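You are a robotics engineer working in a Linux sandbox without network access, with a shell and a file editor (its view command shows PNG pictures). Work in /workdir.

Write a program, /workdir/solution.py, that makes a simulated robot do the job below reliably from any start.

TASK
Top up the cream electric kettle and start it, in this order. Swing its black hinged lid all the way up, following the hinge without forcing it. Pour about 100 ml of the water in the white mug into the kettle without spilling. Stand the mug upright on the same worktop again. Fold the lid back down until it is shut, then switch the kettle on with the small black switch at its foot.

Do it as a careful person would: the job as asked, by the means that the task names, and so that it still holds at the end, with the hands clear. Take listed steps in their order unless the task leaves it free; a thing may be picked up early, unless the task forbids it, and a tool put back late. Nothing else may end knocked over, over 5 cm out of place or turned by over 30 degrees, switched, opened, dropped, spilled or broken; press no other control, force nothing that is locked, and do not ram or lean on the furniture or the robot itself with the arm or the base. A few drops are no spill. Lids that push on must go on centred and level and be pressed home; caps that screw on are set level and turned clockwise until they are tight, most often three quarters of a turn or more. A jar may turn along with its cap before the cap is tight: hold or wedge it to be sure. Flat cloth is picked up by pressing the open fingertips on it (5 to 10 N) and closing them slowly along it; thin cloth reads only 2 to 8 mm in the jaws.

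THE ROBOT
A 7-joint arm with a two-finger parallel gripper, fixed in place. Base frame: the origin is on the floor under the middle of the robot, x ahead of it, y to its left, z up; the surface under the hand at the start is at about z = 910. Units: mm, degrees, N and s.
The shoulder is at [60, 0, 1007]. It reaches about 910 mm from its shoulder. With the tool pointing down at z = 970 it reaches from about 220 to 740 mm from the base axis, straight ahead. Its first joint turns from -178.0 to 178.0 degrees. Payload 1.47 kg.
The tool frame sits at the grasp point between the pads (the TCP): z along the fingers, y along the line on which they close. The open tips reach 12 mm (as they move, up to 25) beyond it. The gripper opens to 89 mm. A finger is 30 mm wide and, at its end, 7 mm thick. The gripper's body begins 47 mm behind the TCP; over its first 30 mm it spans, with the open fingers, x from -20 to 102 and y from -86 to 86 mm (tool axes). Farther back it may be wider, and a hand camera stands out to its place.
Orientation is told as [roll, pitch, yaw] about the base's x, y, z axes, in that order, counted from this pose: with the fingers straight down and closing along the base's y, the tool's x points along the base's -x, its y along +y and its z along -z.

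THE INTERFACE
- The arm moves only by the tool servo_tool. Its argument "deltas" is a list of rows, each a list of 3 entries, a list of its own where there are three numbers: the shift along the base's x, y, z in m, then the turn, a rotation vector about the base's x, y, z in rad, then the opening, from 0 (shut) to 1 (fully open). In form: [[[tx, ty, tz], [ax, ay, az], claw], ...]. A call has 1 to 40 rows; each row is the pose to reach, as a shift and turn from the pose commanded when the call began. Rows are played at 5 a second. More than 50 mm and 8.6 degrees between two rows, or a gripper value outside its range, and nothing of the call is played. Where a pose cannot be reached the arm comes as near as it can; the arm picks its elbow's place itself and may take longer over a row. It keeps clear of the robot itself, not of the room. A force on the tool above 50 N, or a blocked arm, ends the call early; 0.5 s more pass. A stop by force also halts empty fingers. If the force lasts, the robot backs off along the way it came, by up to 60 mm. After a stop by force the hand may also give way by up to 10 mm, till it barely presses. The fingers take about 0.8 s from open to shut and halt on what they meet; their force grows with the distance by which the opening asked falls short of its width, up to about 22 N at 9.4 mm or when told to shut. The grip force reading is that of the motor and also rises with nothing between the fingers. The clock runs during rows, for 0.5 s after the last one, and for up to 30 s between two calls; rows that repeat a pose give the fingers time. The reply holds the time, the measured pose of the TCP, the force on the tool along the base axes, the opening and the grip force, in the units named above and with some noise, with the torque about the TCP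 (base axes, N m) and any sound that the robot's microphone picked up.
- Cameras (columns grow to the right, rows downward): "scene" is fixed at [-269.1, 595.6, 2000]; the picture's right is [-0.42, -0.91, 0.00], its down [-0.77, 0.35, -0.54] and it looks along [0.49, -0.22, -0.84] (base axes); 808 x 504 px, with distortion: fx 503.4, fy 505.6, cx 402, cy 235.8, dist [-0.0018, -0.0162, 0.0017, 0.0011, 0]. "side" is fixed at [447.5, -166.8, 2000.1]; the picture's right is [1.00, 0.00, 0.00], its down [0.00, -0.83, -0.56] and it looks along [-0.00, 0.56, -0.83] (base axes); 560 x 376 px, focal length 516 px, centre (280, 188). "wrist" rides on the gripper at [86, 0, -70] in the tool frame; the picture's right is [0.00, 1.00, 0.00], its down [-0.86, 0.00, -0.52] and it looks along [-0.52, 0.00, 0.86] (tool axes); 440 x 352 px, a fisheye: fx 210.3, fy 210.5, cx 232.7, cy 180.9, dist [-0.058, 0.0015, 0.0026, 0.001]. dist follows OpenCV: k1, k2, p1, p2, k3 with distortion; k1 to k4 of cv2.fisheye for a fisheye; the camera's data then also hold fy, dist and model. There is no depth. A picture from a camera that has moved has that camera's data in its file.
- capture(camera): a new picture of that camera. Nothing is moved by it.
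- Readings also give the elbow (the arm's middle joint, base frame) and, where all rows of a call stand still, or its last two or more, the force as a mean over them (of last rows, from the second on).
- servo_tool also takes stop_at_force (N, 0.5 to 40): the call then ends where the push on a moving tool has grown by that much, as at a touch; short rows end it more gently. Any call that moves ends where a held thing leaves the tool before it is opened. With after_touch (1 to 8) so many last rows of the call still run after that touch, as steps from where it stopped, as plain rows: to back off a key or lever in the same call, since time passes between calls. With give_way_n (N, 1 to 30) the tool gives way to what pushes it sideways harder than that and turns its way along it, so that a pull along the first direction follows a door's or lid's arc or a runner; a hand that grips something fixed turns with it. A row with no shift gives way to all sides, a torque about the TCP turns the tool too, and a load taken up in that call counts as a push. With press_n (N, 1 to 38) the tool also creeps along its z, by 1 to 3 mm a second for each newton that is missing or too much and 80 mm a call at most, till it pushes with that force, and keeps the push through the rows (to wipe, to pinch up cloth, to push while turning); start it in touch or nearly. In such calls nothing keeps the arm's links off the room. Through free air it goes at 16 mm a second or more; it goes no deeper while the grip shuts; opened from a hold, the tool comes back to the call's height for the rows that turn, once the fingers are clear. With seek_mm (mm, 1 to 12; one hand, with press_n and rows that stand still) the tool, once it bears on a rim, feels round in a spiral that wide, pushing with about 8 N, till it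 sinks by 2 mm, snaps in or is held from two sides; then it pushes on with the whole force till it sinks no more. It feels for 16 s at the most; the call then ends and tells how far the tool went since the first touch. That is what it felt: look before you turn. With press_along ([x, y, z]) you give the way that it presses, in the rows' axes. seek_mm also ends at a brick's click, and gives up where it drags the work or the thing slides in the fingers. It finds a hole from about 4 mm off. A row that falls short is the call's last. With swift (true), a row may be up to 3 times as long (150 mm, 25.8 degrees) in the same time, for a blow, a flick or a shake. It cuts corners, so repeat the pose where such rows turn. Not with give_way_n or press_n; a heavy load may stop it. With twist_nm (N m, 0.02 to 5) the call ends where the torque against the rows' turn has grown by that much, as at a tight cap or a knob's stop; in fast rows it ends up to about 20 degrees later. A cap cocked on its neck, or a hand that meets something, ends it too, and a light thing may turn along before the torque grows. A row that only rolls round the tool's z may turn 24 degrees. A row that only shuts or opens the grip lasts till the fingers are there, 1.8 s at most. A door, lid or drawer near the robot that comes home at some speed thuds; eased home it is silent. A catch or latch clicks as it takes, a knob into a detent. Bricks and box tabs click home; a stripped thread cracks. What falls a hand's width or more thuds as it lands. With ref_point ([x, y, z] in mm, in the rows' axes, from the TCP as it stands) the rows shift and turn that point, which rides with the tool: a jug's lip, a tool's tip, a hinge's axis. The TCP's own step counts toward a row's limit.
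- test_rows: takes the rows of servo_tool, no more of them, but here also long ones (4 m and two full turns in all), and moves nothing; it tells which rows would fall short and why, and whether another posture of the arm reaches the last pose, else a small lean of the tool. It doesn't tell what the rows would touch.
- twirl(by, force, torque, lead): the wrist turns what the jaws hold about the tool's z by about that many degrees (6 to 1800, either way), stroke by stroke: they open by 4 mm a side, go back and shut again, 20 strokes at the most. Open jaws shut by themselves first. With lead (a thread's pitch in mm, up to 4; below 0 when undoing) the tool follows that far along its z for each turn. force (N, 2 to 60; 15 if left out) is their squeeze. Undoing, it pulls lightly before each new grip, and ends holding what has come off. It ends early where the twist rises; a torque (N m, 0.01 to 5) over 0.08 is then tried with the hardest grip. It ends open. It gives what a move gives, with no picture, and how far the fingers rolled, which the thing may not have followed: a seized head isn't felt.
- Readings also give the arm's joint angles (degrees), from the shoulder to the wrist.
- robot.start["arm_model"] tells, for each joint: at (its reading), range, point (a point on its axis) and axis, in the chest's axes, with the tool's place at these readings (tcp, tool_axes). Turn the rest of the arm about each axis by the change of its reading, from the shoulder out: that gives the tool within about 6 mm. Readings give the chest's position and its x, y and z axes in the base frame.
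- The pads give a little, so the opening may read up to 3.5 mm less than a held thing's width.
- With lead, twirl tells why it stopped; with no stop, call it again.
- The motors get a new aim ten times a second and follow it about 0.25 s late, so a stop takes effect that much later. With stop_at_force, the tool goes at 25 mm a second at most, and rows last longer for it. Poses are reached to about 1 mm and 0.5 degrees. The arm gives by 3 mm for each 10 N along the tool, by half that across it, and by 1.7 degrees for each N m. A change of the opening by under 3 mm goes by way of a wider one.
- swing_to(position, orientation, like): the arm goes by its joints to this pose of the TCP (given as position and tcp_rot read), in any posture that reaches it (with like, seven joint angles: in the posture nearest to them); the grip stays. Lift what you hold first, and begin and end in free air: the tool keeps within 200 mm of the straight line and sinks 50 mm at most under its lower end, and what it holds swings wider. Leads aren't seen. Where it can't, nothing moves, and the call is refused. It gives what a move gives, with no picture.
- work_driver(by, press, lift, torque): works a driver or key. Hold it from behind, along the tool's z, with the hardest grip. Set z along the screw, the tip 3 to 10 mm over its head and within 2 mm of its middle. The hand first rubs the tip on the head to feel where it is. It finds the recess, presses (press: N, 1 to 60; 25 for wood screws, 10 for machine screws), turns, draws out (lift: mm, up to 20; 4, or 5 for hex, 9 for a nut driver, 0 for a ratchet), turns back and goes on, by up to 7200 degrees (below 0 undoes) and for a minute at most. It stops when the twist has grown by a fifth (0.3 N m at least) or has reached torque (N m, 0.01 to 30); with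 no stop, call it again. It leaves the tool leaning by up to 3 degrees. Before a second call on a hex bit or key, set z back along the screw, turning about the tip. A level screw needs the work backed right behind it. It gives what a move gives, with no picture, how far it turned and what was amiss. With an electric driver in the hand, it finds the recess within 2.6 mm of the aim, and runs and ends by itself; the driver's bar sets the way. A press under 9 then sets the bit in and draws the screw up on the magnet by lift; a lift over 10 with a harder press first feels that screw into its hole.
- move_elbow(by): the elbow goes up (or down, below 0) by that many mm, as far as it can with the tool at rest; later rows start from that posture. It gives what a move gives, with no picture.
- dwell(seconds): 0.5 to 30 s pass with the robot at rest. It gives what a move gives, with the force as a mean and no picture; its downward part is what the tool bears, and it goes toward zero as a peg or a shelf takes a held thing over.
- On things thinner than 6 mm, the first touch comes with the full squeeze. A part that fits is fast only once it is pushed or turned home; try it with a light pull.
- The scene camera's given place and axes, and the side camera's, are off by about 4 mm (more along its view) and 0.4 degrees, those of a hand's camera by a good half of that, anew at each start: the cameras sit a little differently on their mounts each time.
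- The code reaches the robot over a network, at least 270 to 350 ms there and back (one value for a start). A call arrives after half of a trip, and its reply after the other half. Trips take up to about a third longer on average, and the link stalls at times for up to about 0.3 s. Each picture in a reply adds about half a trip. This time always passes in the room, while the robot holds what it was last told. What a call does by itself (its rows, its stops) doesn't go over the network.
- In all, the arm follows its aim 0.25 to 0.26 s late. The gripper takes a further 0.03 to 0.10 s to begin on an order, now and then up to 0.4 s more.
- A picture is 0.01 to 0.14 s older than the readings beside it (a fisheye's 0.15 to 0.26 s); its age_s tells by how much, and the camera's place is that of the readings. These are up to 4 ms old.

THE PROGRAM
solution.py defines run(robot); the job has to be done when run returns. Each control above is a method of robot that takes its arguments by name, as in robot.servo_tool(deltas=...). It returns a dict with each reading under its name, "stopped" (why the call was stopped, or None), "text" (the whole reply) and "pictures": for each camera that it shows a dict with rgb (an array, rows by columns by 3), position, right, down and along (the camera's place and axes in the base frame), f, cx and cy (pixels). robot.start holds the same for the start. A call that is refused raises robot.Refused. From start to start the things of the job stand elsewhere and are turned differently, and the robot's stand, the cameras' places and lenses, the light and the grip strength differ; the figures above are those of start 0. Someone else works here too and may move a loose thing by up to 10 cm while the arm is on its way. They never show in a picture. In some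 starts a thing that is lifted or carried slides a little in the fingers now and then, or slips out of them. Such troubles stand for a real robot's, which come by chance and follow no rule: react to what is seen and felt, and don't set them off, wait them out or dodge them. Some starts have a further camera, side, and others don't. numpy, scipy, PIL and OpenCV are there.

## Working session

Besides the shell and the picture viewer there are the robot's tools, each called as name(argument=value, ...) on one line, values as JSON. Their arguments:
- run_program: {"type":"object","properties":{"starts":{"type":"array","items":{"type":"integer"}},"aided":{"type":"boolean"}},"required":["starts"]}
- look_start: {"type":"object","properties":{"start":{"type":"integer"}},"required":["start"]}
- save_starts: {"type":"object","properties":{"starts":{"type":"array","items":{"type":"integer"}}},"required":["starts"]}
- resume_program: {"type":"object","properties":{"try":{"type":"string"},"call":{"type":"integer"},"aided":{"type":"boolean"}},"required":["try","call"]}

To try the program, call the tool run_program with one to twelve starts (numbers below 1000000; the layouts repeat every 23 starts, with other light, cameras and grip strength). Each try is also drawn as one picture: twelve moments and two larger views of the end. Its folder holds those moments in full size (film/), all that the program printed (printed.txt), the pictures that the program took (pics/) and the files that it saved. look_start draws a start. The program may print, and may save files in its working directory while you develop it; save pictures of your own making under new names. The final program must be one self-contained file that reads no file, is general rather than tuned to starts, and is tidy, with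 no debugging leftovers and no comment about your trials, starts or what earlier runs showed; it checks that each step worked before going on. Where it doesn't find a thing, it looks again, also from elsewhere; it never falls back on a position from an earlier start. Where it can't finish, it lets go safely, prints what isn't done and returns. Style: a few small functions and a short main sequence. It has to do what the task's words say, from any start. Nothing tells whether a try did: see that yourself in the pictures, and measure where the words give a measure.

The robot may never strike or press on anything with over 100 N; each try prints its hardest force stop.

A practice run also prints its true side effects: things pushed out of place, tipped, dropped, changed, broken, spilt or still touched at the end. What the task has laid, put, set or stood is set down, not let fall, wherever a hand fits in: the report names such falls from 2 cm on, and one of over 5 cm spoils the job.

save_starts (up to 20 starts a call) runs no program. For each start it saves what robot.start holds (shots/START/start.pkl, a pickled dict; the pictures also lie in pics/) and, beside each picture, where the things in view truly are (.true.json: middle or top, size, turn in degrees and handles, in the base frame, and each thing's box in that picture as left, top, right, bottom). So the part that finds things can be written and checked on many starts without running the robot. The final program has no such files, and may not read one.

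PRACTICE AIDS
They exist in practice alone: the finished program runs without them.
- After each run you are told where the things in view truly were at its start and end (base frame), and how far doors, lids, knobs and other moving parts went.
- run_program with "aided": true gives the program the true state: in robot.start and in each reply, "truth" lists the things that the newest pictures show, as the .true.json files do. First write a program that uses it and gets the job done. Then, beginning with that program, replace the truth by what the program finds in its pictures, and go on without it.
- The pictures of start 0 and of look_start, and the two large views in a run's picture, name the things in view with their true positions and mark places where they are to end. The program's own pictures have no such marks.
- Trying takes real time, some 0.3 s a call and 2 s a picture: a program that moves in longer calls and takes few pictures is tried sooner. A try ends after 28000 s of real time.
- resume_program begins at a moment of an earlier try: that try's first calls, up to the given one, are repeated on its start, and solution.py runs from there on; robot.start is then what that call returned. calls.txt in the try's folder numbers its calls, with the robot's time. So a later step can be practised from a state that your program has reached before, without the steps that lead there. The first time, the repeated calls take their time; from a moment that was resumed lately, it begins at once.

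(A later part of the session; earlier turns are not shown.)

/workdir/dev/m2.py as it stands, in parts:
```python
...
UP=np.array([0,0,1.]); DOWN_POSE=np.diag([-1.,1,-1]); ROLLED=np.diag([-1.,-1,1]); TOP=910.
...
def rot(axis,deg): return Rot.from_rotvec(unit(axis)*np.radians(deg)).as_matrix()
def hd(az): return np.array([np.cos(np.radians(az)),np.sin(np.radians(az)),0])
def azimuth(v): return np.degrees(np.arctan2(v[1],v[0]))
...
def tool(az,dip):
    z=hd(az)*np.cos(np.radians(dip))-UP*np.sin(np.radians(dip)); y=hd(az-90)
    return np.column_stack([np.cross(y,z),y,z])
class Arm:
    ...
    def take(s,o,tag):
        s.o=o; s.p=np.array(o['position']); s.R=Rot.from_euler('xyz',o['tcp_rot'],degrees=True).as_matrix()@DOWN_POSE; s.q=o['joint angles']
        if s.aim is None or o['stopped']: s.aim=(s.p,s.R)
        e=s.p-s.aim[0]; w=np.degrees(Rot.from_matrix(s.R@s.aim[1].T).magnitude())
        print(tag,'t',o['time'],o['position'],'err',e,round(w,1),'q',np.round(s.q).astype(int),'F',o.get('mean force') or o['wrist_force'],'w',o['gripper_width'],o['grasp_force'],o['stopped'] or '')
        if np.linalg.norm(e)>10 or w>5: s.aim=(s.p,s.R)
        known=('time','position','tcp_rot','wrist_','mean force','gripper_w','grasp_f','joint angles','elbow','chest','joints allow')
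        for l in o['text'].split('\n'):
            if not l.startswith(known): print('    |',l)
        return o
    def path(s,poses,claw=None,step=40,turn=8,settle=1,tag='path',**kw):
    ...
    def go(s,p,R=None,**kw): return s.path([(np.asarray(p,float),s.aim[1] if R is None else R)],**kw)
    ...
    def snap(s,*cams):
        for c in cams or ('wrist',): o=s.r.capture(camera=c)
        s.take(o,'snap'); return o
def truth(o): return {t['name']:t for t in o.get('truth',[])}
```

```bash
cd /workdir; cat dev/m1.py; echo -----; cat dev/cam.py; echo ----; cat dev/base.py; echo ---; cat dev/sheet.py
```

```text
import numpy as np
from scipy.spatial.transform import Rotation as Rot
np.set_printoptions(precision=2,suppress=True,linewidth=160)
UP=np.array([0,0,1.]); DOWN_POSE=np.diag([-1.,1,-1]); ROLLED=np.diag([-1.,-1,1]); TOP=910.
def unit(v): return np.asarray(v,float)/np.linalg.norm(v)
def rot(axis,deg): return Rot.from_rotvec(unit(axis)*np.radians(deg)).as_matrix()
def hd(az): return np.array([np.cos(np.radians(az)),np.sin(np.radians(az)),0])
def azimuth(v): return np.degrees(np.arctan2(v[1],v[0]))
def wrap(a): return (a+180)%360-180
def tool(az,dip):
    z=hd(az)*np.cos(np.radians(dip))-UP*np.sin(np.radians(dip)); y=hd(az-90)
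    return np.column_stack([np.cross(y,z),y,z])
class Arm:
    def __init__(s,robot):
        s.r=robot; s.take(robot.start,'start'); s.claw=1.0
    def take(s,o,tag):
        s.o=o; s.p=np.array(o['position']); s.R=Rot.from_euler('xyz',o['tcp_rot'],degrees=True).as_matrix()@DOWN_POSE; s.q=o['joint angles']
        print(tag,'t',o['time'],o['position'],o['tcp_rot'],'q',np.round(s.q).astype(int),'F',o['wrist_force'],o.get('mean force'),'T',o['wrist_torque'],'w',o['gripper_width'],o['grasp_force'],o['stopped'] or '')
        known=('time','position','tcp_rot','wrist_','mean force','gripper_w','grasp_f','joint angles','elbow','chest','joints allow')
        for l in o['text'].split('\n'):
            if not l.startswith(known): print('    |',l)
        return o
    def path(s,poses,claw=None,step=30,turn=6,settle=3,tag='path',**kw):
        if claw is not None: s.claw=claw
        dense=[]; p0,R0=s.p,s.R
        for p,R in poses:
            w=Rot.from_matrix(R@R0.T).as_rotvec(); n=int(max(np.linalg.norm(p-p0)/step,np.degrees(np.linalg.norm(w))/turn))+1
            dense+=[(p0+(p-p0)*k/n,Rot.from_rotvec(w*k/n).as_matrix()@R0) for k in range(1,n+1)]; p0,R0=p,R
        n=40-settle
        for i in range(0,len(dense),n):
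            part=dense[i:i+n]; part+=part[-1:]*settle
            rows=[[((p-s.p)/1000).tolist(),Rot.from_matrix(R@s.R.T).as_rotvec().tolist(),s.claw] for p,R in part]
            o=s.take(s.r.servo_tool(deltas=rows,**kw),tag)
            if o['stopped']: break
        return o
    def go(s,p,R=None,**kw): return s.path([(np.asarray(p,float),s.R if R is None else R)],**kw)
    def grip(s,claw): return s.go(s.p,claw=claw,tag='grip')
    def dwell(s,t): return np.array(s.take(s.r.dwell(seconds=t),'dwell')['mean force'])
    def snap(s,*cams):
        for c in cams or ('wrist',): o=s.r.capture(camera=c)
        return o
def truth(o): return {t['name']:t for t in o.get('truth',[])}
def ready(arm,K,ky):
    j=arm.q[6]; p,R=arm.p,arm.R
    arm.path([(p,rot(R[:,2],-j*k/4)@R) for k in(1,2,3,4)],turn=20,tag='roll')
    arm.take(arm.r.move_elbow(by=300),'elbow')
    arm.go(K-260*hd(ky+90)+370*UP,tool(ky+90,50),tag='hub')
    arm.take(arm.r.move_elbow(by=300),'elbow')
def lid_pose(K,ky,ang):
    RK=rot(UP,ky); R=tool(ky+100,32); g=K+RK@[-13.5,0,238]-R@[-9.5,0,13.5]; piv=K+RK@[61.5,0,215]; T=rot(hd(ky+90),ang)
    return piv+T@(g-piv),T@R
def swing_lid(arm,K,ky,a0,a1):
    g,R=lid_pose(K,ky,a0); back=-80*R[:,2]
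    arm.go(g+back,R,claw=0.5,tag='pre'); arm.snap()
    arm.go(g-10*R[:,2],R,step=15); arm.go(g,R,step=3); arm.grip(0.3); arm.grip(0.2); arm.snap()
    A=np.linspace(a0,a1,5)
    for b0,b1 in zip(A,A[1:]):
        arm.path([lid_pose(K,ky,t) for t in np.linspace(b0,b1,9)[1:]],tag=f'arc{b1}',settle=5)
    print(truth(arm.snap('scene')).get('kettle lid'))
    arm.grip(0.5); arm.go(arm.p-90*arm.R[:,2],step=15); arm.snap()
def mug_truth(arm):
    m=truth(arm.snap())['white mug']; M=np.array(m['centre'])-18*hd(m['yaw']); M[2]=TOP; print('mug',m)
    return M,m['yaw']
def look_mug(arm,M):
    rad=azimuth(M-[60,0,0]); arm.go(M+190*UP-40*hd(rad),tool(rad,75),claw=1,tag='look')
    return mug_truth(arm)
def lower(arm,d):
    arm.go(arm.p-d*UP,step=1.2,stop_at_force=4,tag='lower')
def stage(arm,K,ky,M,h):
    S=K+rot(UP,ky)@[-50,-200,0]; hs=ky+70; rad=azimuth(M-[60,0,0])
    d=wrap(h-rad); off=-np.clip(d,-35,35); R=tool(rad+d+off,90)
    arm.path([(M+170*UP,tool(rad+(d+off)*k,90)) for k in(.5,1)],turn=8,tag='over')
    arm.go(M+115*UP,R); arm.go(M+73*UP,R,step=8); arm.grip(0); arm.go(M+91*UP,R,step=4); arm.dwell(3)
    c0=rad+d+off; c1=rad+wrap(hs+off-rad)
    arm.path([(M+(S-M)*k+91*UP,tool(c0+(c1-c0)*k,90)) for k in(.25,.5,.75,1)],step=10,turn=5,tag='carry')
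    lower(arm,24); arm.dwell(1); arm.grip(1); arm.go(arm.p+100*UP,step=15)
    return S
A,ZG,DL,B,DAZ=36,70,6,65,-40
def pour_pose(K,ky,th):
    t=[30,48,56,65,76,88]
    lip=[np.interp(th,t,v) for v in([-35,-14,-12,-11,-11,-11],[-70,-6,3,6,6,6],[320,281,263,253,248,251])]
    R=rot(np.cross(UP,hd(DAZ)),th)@rot(UP,DAZ+B); o=lip-R@(37*hd(-B)+95*UP); RK=rot(UP,ky)
    return K+RK@(o+R@[-DL,0,ZG]),RK@R@tool(0,A)@ROLLED
def take_mug(arm,ky,M):
    ga=ky+50; R=tool(ga,A)@ROLLED; g=M+ZG*UP-DL*hd(ga)
    arm.path([(M+200*UP-20*hd(ga),tool(ga+150,90)),(g-80*R[:,2]+50*UP,R),(g-80*R[:,2],R)],claw=1,turn=8,tag='side'); arm.snap()
    arm.go(g,R,step=8); arm.snap(); arm.grip(0); arm.go(g+15*UP,R,step=4); arm.dwell(5); arm.snap()
    return g,R
def press(arm,K,ky):
    d=hd(ky-60); R=tool(ky+120,48); tip=K+115*d+42*UP; g=tip-R@[-15,0,23]
    arm.go(g-120*R[:,2]+40*UP,R,claw=0,tag='sw'); arm.snap(); arm.go(g+15*UP,R,step=15); arm.snap()
    for i in range(14):
        arm.go(g+(4-1.5*i)*UP,R,settle=5,tag='press')
        if arm.o['mean force'][2]>9: break
    arm.go(arm.p+30*UP,step=8); arm.go(g-120*R[:,2]+40*UP,R); print(truth(arm.snap()))
def run(robot):
    arm=Arm(robot); T=truth(robot.start); k=T['kettle']; ky=k['yaw']; K=np.array(k['centre'])-31.5*hd(ky); K[2]=TOP
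    ready(arm,K,ky); M,h=mug_truth(arm)
    swing_lid(arm,K,ky,0,83)
    arm.go(K-260*hd(ky+90)+300*UP,tool(ky+90,60),claw=1,tag='hub'); arm.take(arm.r.move_elbow(by=300),'elbow')
    M,h=look_mug(arm,M); S=stage(arm,K,ky,M,h); M,h=look_mug(arm,S)
    g,R=take_mug(arm,ky,M)
    arm.path([(g+200*UP,R),pour_pose(K,ky,30),pour_pose(K,ky,48)],step=12,turn=2,tag='carry'); w0=arm.dwell(15)[2]; arm.snap('wrist','scene','side')
    for th in(54,57,60,63,66,69,72,75):
        arm.go(*pour_pose(K,ky,th),turn=0.6,tag=f'pour{th}'); o=arm.snap('side'); arm.dwell(1); w=arm.dwell(10)[2]; print('POURED',th,(w-w0)*102)
        if (w-w0)*102>92: break
    arm.path([pour_pose(K,ky,48),pour_pose(K,ky,30),(g+200*UP,R),(g+20*UP,R)],step=15,turn=3,tag='back'); print('POURED',(arm.dwell(15)[2]-w0)*102)
    lower(arm,26); arm.dwell(1); arm.grip(1); arm.go(arm.p-80*R[:,2],step=10)
    ga=ky+50
    arm.path([(g-80*R[:,2]+50*UP,R),(M+220*UP-20*hd(ga),tool(ga+150,90)),(M+250*UP-20*hd(ga),tool(ga+40,90)),(K-260*hd(ky+90)+370*UP,tool(ky+90,50))],turn=8,tag='hub')
    arm.take(arm.r.move_elbow(by=300),'elbow'); arm.snap()
    swing_lid(arm,K,ky,82,-1)
    press(arm,K,ky)
    arm.go(K-260*hd(ky+90)+370*UP,tool(ky+90,50),tag='hub')
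-----
import json,cv2,numpy as np
def load(f):
    c=json.load(open(f.replace('.png','.json'))); c['rgb']=cv2.imread(f)[:,:,::-1].copy(); return c
def project(cam,P):
    q=(np.asarray(P,float)-cam['position'])@np.array([cam['right'],cam['down'],cam['along']]).T
    x,y,z=q[...,0],q[...,1],q[...,2]; k=cam.get('dist')
    if cam.get('model')=='fisheye':
        r=np.hypot(x,y)+1e-9; t=np.arctan2(r,z); t2=t*t
        s=t*(1+t2*(k[0]+t2*(k[1]+t2*(k[2]+t2*k[3]))))/r; x,y=x*s,y*s
    else:
        x,y=x/z,y/z
        if k is not None:
            r=x*x+y*y; s=1+r*(k[0]+r*(k[1]+r*k[4]))
            x,y=x*s+2*k[2]*x*y+k[3]*(r+2*x*x),y*s+k[2]*(r+2*y*y)+2*k[3]*x*y
    return np.stack([cam['f']*x+cam['cx'],cam.get('fy',cam['f'])*y+cam['cy']],-1)
def ray(cam,uv):
    from scipy.optimize import least_squares
    B=np.array([cam['right'],cam['down'],cam['along']]); o=np.array(cam['position'])
    r=least_squares(lambda a:project(cam,o+100*np.array([a[0],a[1],1])@B)-uv,[0,0]).x
    d=np.array([r[0],r[1],1])@B; return o,d/np.linalg.norm(d)
def tri(obs):
    A=np.zeros((3,3));b=np.zeros(3)
    for c,uv in obs:
        o,d=ray(c,np.array(uv,float)); M=np.eye(3)-np.outer(d,d);A+=M;b+=M@o
    return np.linalg.solve(A,b)
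def overlay(cam,curves,box,sc=4,gain=1.0,gamma=1.0):
    x0,y0,x1,y1=box
    im=cam['rgb'][y0:y1,x0:x1,::-1]; im=(255*np.clip(gain*im/255.,0,1)**gamma).astype(np.uint8)
    im=cv2.resize(im,None,fx=sc,fy=sc,interpolation=cv2.INTER_CUBIC)
    cols=[(0,0,255),(0,255,0),(255,0,0),(0,255,255),(255,0,255),(255,255,0)]
    for i,c in enumerate(curves):
        for u in (project(cam,c).reshape(-1,2)-[x0,y0]+0.5)*sc-0.5:
            if abs(u).max()<1e4: cv2.circle(im,(int(round(u[0])),int(round(u[1]))),1,cols[i%6],-1)
    return im
def circle(c,r,n=60):
    a=np.linspace(0,2*np.pi,n,endpoint=False); return np.c_[r*np.cos(a),r*np.sin(a),0*a]+c
def tile(ims,nc):
    h=max(i.shape[0] for i in ims); w=max(i.shape[1] for i in ims)
    ims=[np.pad(i,((0,h-i.shape[0]),(0,w-i.shape[1]),(0,0))) for i in ims]
    while len(ims)%nc: ims.append(ims[0]*0)
    return np.vstack([np.hstack(ims[i:i+nc]) for i in range(0,len(ims),nc)])
----
import numpy as np, pickle
from scipy.spatial.transform import Rotation as Rot
from scipy.optimize import least_squares
np.set_printoptions(precision=2,suppress=True,linewidth=160)
R0=np.diag([-1.,1,-1]); UP=np.array([0,0,1.])
def unit(v): v=np.asarray(v,float); return v/np.linalg.norm(v)
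def rot(axis,deg): return Rot.from_rotvec(unit(axis)*np.radians(deg)).as_matrix()
def hd(az): return np.array([np.cos(np.radians(az)),np.sin(np.radians(az)),0])
def tool(az,dip):
    z=hd(az)*np.cos(np.radians(dip))-UP*np.sin(np.radians(dip)); y=hd(az-90)
    return np.column_stack([np.cross(y,z),y,z])
PTS=np.array([[60,0,1007],[60,0,1007],[60,0,1300],[112.5,0,1300],[35,0,1642.5],[35,0,1642.5],[-41,0,1739.5]],float)
AX=np.array([[0,0,1],[0,1,0]]*3+[[0,0,1]],float)
LIM=np.array([[-175.0, 175.0], [-116.0, 118.0], [-175.0, 175.0], [-3.0, 181.0], [-175.0, 175.0], [-95.0, 178.0], [-175.0, 175.0]])
def fk(q,full=False):
    R=np.eye(3);t=np.zeros(3);P=[];A=[]
    for p,a,x in zip(PTS,AX,np.radians(q)):
        P.append(R@p+t);A.append(R@a)
        c,s=np.cos(x),np.sin(x)
        Ri=np.array([[c,-s,0],[s,c,0],[0,0,1]]) if a[2] else np.array([[c,0,s],[0,1,0],[-s,0,c]])
        t=R@(p-Ri@p)+t;R=R@Ri
    p=R@np.array([-41,0,1889.3])+t; R=R@np.diag([-1.,-1,1])
    return (p,R,np.array(P),np.array(A)) if full else (p,R)
def ik(p,R,q0,it=60):
    q=np.array(q0,float)
    for _ in range(it):
        pp,RR,P,A=fk(q,True)
        e=np.r_[p-pp,200*Rot.from_matrix(R@RR.T).as_rotvec()]
        if np.linalg.norm(e)<0.1: break
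        J=np.vstack([np.cross(A,pp-P).T,200*A.T])
        dq=np.degrees(J.T@np.linalg.solve(J@J.T+100*np.eye(6),e))
        q=np.clip(q+dq*min(1,15/np.abs(dq).max()),LIM[:,0],LIM[:,1])
    return q,np.linalg.norm(e)
class Arm:
    def __init__(s,robot):
        s.r=robot; s.take(robot.start); s.claw=min(1.0,robot.start['gripper_width']/88.5); s.shots=[]
    def take(s,o):
        s.o=o; s.p=np.array(o['position']); s.R=Rot.from_euler('xyz',o['tcp_rot'],degrees=True).as_matrix()@R0
        return o
    def say(s,tag):
        o=s.o
        print(tag,'t',o['time'],o['position'],o['tcp_rot'],'q',o['joint angles'],'F',o['wrist_force'],o.get('mean force'),'T',o['wrist_torque'],'w',o['gripper_width'],o['grasp_force'],o['stopped'] or '')
        known=('time','position','tcp_rot','wrist_','mean force','gripper_w','grasp_f','joint angles','elbow','chest','joints allow')
        for l in o['text'].split('\n'):
            if not l.startswith(known): print('    |',l)
    def path(s,poses,claw=None,settle=2,tag='path',**kw):
        if claw is not None: s.claw=claw
        poses=list(poses)+[poses[-1]]*settle
        rows=[[((p-s.p)/1000).tolist(),Rot.from_matrix(R@s.R.T).as_rotvec().tolist(),s.claw] for p,R in poses]
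        o=s.take(s.r.servo_tool(deltas=rows,**kw)); s.say(tag); return o
    def go(s,p,R=None,step=35,turn=7,tag='go',**kw):
        if R is None: R=s.R
        d=np.asarray(p)-s.p; w=Rot.from_matrix(R@s.R.T).as_rotvec()
        n=int(max(np.linalg.norm(d)/step,np.degrees(np.linalg.norm(w))/turn))+1
        return s.path([(s.p+d*k/n,Rot.from_rotvec(w*k/n).as_matrix()@s.R) for k in range(1,n+1)],tag=tag,**kw)
    def grip(s,claw,n=3): return s.path([(s.p,s.R)],claw=claw,settle=n,tag='grip')
    def swing(s,p,R,like):
        o=s.take(s.r.swing_to(position=list(map(float,p)),orientation=Rot.from_matrix(R@R0).as_euler('xyz',degrees=True).tolist(),like=list(map(float,like)))); s.say('swing'); return o
    def dwell(s,t):
        o=s.take(s.r.dwell(seconds=t)); s.say('dwell'); return o
    def snap(s,*cams):
        for c in cams or ('wrist',):
            o=s.r.capture(camera=c); s.shots.append(o)
        return o
def truth(o): return {t['name']:t for t in o.get('truth',[])}
---
import sys,cv2,glob,numpy as np
out=sys.argv[1]; sc=float(sys.argv[2]); nc=int(sys.argv[3]); fs=sys.argv[4:]
ims=[]
for f in fs:
    im=cv2.imread(f); im=cv2.resize(im,None,fx=sc,fy=sc,interpolation=cv2.INTER_CUBIC if sc>1 else cv2.INTER_AREA)
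    cv2.putText(im,'/'.join(f.split('/')[-3:]),(5,15),0,0.45,(0,255,255),1); ims.append(im)
h=max(i.shape[0] for i in ims); w=max(i.shape[1] for i in ims)
ims=[np.pad(i,((0,h-i.shape[0]),(0,w-i.shape[1]),(0,0))) for i in ims]
while len(ims)%nc: ims.append(ims[0]*0)
cv2.imwrite(out,np.vstack([np.hstack(ims[i:i+nc]) for i in range(0,len(ims),nc)]))
```

View /workdir/start0/pics/000_scene.png

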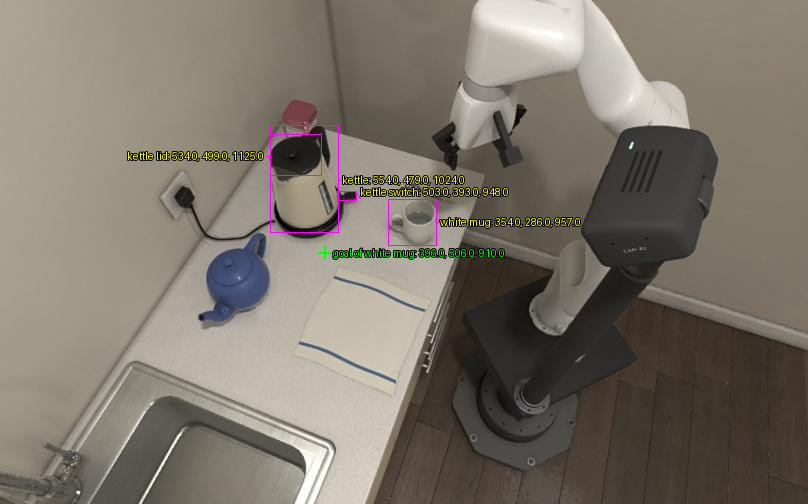

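```bash
cd /workdir; ls runs/011_start9/pics runs/011_start9; python dev/sheet.py dev/v.png 1 4 runs/011_start*/pics/*wrist.png; ls runs/011_start*/pics/*wrist.png | wc -l; cat dev/geo.py | head -80
```

```text
runs/011_start9:
calls.txt
film
film.png
pics
printed.txt
solution.py

runs/011_start9/pics:
000_scene.json
000_scene.png
000_side.json
000_side.png
000_wrist.json
000_wrist.png
005_wrist.json
005_wrist.png
24
import sys; sys.path.insert(0,'dev')
from base import *
import json,glob
def hand(w=77):
    S=[]
    for s in(-1,1):
        for x in(-11,11):
            for z in(9,-8,-22): S.append([x,s*(w/2+3.5),z,5])
            S.append([x*.7,s*(w/2+11),-32,9]); S.append([x*.5,s*(w/2+27),-49,10])
        S.append([0,s*(w/2+35),-68,8]); S.append([0,s*30,-67,22]); S.append([0,s*20,-100,31]); S.append([-43,s*18,-92,15]);S.append([-43,s*18,-111,15])
    S+=[[0,0,-67,22],[0,0,-135,43],[0,0,-170,40],[0,47,-162,10],[86,0,-82,21],[58,0,-106,8],[0,0,-210,42],[0,0,-247,42]]
    return np.array(S,float)
def armsph(q):
    p,R,P,A=fk(q,True); S=[]
    for t in(-60,0,60): S.append([*(P[5]+t*A[5]),45])
    for t in np.linspace(0,1,6): S.append([*(P[5]-A[4]*342*t),55])
    S.append([*P[3],70])
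    return np.array(S)
def mugsph(hz=None):
    S=[[36*np.cos(t),36*np.sin(t),z,3] for t in np.radians(np.arange(0,360,15)) for z in(3,20,35,50,65,80,92)]
    if hz is not None:
        for r,z in((50,80),(64,76),(71,62),(68,45),(58,30),(45,21)): S.append([*(r*hd(hz)[:2]),z,6])
    return np.array(S,float)
def place(S,p,R): return np.c_[S[:,:3]@R.T+p,S[:,3]]
# kettle frame: x = handle direction, origin on the worktop
def d_body(S):
    r=np.hypot(S[:,0],S[:,1]); z=S[:,2]
    rad=np.interp(z,[0,22,23,212],[88,88,77,58])+16*np.clip((z-180)/32,0,1)*np.clip(1-np.abs(np.arctan2(S[:,1],-S[:,0]))/0.8,0,1)
    return np.hypot(np.maximum(r-rad,0),np.maximum(z-213,0))+np.minimum(np.maximum(r-rad,z-213),0)-S[:,3]
def d_box(S,lo,hi):
    d=np.maximum(np.array(lo)-S[:,:3],S[:,:3]-hi); return np.linalg.norm(np.maximum(d,0),axis=1)+np.minimum(d.max(1),0)-S[:,3]
def d_lid(S,ang=82):
    P=(S[:,:3]-[61.5,0,215])@rot([0,1,0],ang)+[61.5,0,0]
    r=np.maximum(np.hypot(P[:,0],P[:,1])-58,-41-P[:,0]); h=np.maximum(-5-P[:,2],P[:,2]-10)
    return np.hypot(np.maximum(r,0),np.maximum(h,0))+np.minimum(np.maximum(r,h),0)-S[:,3]
def d_rest(S):
    return np.minimum.reduce([d_box(S,[60,-12,40],[142,12,210]),d_box(S,[25,-115,30],[75,-60,45]),d_box(S,[-340,-30,0],[-160,110,150]),d_box(S,[170,80,0],[270,170,115]),205-S[:,1]-S[:,3]])
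def d_top(S): return d_box(S,[-1200,-390,-900],[275,205,0])
def layouts():
    L=[]
    for s in range(23):
        th={}
        for f in glob.glob(f'shots/{s}/pics/*.true.json'):
            for t in json.load(open(f))['things']: th[t['name']]=t
        k=th['kettle'];m=th['white mug']
        K=np.array(k['centre'])-31.5*hd(k['yaw']);K[2]=910;M=np.array(m['centre'])-18*hd(m['yaw']);M[2]=910
        L.append((K,k['yaw'],M,m['yaw']))
    return L
```

```bash
cd /workdir; python dev/sheet.py dev/v.png 1 4 runs/011_start*/pics/00[4-9]_wrist.png; python - <<'E'
import re
s=open('dev/m2.py').read()
s=s.replace("        s.take(o,'snap'); return o","        return o")
open('dev/m2.py','w').write(s)
E
cat runs/011_start14/printed.txt | cut -c1-250 | head -20; cat runs/011_start9/printed.txt | cut -c1-250 | head
```

```text
start t 0.0 [24.3, 319.8, 1330.7] err [0. 0. 0.] 0.0 q [ 25  28 125  53 -34 138 -54] F [0.1, 0.7, -0.1] w 88.9 0.1 
roll t 1.5 [23.7, 319.3, 1330.6] err [-0.6 -0.5 -0.1] 0.5 q [ 10  19 120  55 -22 133  -9] F [0.8, 0.4, 0.1] w 88.9 0.0 
elbow t 2.8 [23.8, 319.3, 1330.2] err [-0.5 -0.5 -0.5] 0.3 q [  1  15 121  56 -17 131 -14] F [1.0, 0.4, -0.7] w 88.9 0.1 
    | out of reach, approached as far as the arm can: row 1
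hub t 6.2 [310.7, 352.2, 1280.5] err [-1.18 -0.23  0.5 ] 0.2 q [-43  51 146 108 -63  88  49] F [-0.6, -0.1, 0.5] w 88.9 0.1 
Traceback (most recent call last):
  File "solution.py", line 54, in run
    arm.go(K-260*hd(ky+90)+370*UP,tool(ky+90,48),tag='hub'); M,h=mug_truth(arm)
                                                                 ~~~~~~~~~^^^^^
  File "solution.py", line 47, in mug_truth
    m=truth(arm.snap())['white mug']; M=np.array(m['centre'])-18*hd(m['yaw']); M[2]=TOP; print('MUG',M.tolist(),m['yaw'],m['centre'])
            ~~~~~~~~^^
  File "solution.py", line 44, in snap
    s.take(o,'snap'); return o
    ~~~~~~^^^^^^^^^^
  File "solution.py", line 17, in take
start t 0.0 [319.8, -21.5, 1331.0] err [0. 0. 0.] 0.0 q [-121  -42   32   61   42  149  122] F [-0.1, 0.4, -0.1] w 88.8 0.0 
roll t 2.3 [320.1, -22.1, 1331.1] err [ 0.3 -0.6  0.1] 0.3 q [-82 -27  36  66  22 134  25] F [0.1, -0.8, -0.1] w 88.8 0.1 
elbow t 4.2 [319.8, -21.7, 1331.1] err [ 0.  -0.2  0.1] 0.1 q [-28 -17  14  68   5 129  46] F [-0.1, -0.2, 0.4] w 88.8 0.1 
    | out of reach, approached as far as the arm can: row 1
hub t 7.1 [469.5, 28.2, 1279.4] err [-0.5  0.7 -0.6] 0.1 q [-10 -37   9 116   7  59  -2] F [-0.7, 0.9, 0.9] w 88.8 0.0 
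Traceback (most recent call last):
```

View /workdir/dev/v.png

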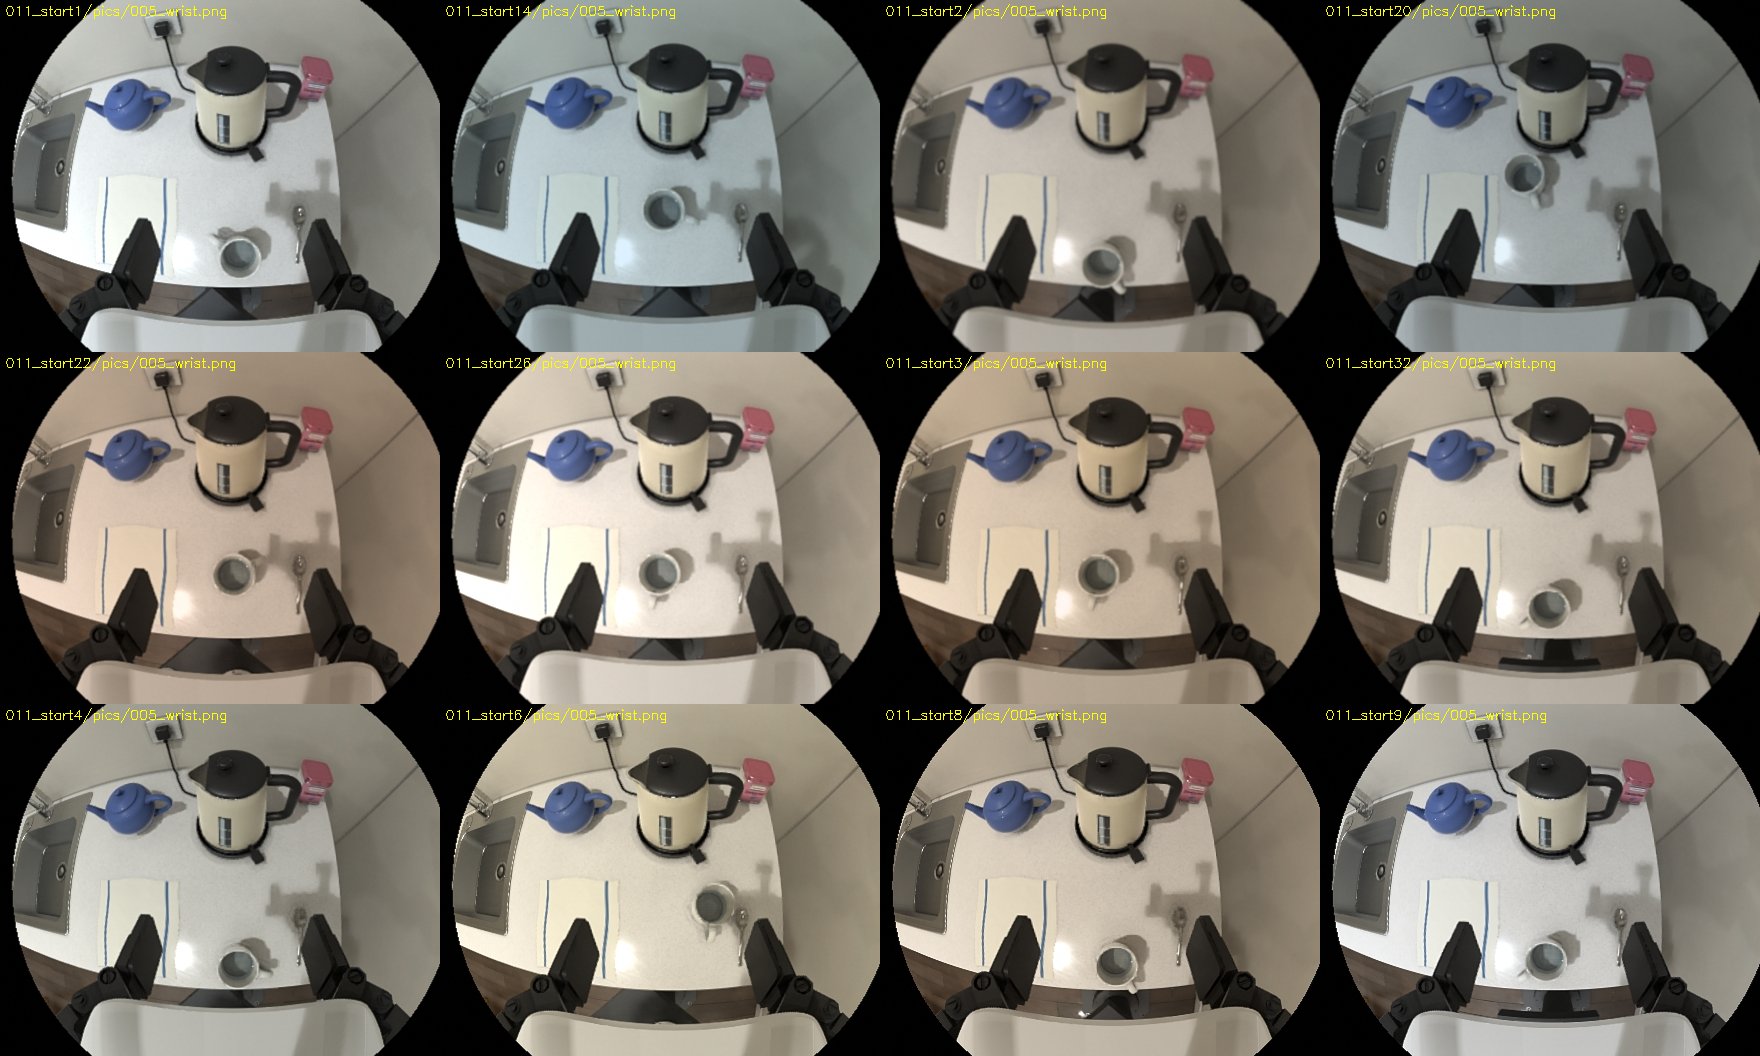

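```bash
cd /workdir; cat > dev/x2.py <<'E'
def mug_truth(arm):
    m=truth(arm.snap())['white mug']; M=np.array(m['centre'])-18*hd(m['yaw']); M[2]=TOP; print('MUG',M.round(1).tolist(),m['yaw'])
    return M,m['yaw']
def run(robot):
    arm=Arm(robot); T=truth(robot.start); k=T['kettle']; ky=k['yaw']; K=np.array(k['centre'])-31.5*hd(ky); K[2]=TOP
    j=arm.q[6]; p,R=arm.aim
    arm.path([(p,rot(R[:,2],-j*k/4)@R) for k in(1,2,3,4)],turn=22,settle=0,tag='roll')
    arm.go(K-200*hd(ky+90)+400*UP,tool(ky+90,90),tag='out',settle=0)
    arm.take(arm.r.move_elbow(by=300),'elbow')
    arm.go(K-260*hd(ky+90)+370*UP,tool(ky+90,48),tag='hub'); M,h=mug_truth(arm)
    R=tool(ky+100,32); g=K+rot(UP,ky)@[-13.5,0,238]-R@[-9.5,0,13.5]
    arm.go(g-80*R[:,2]+20*UP,R,claw=0.5,tag='pre'); arm.snap()
    rad=azimuth(M-[60,0,0]); left=hd(rad+90)
    arm.path([(K-240*hd(ky+90)+300*UP,tool(ky+90,60)),(M+180*UP-70*hd(rad)+110*left,tool(rad,72))],claw=1,tag='left'); M,h=mug_truth(arm)
    arm.go(M+180*UP-70*hd(rad)-110*left,tag='right'); M,h=mug_truth(arm)
    arm.go(M+170*UP-50*hd(rad),tool(rad,65),tag='over'); M,h=mug_truth(arm)
    arm.go(M+125*UP,tool(rad,90),tag='down'); M,h=mug_truth(arm)
E
python - <<'E'
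s=open('/workdir/dev/m2.py').read()
s=s.replace("print(tag,'t',o['time'],o['position'],'err',e,round(w,1),'q',np.round(s.q).astype(int),'F',o.get('mean force') or o['wrist_force'],'w',o['gripper_width'],o['grasp_force'],o['stopped'] or '')",
"print(tag,o['time'],'e',round(np.linalg.norm(e),1),round(w,1),'q',*np.round(s.q).astype(int),'F',*(o.get('mean force') or o['wrist_force']),'w',o['gripper_width'],o['stopped'] or '')")
open('/workdir/dev/m2.py','w').write(s)
E
cat dev/m2.py dev/x2.py > solution.py
```

```text
(no output)
```

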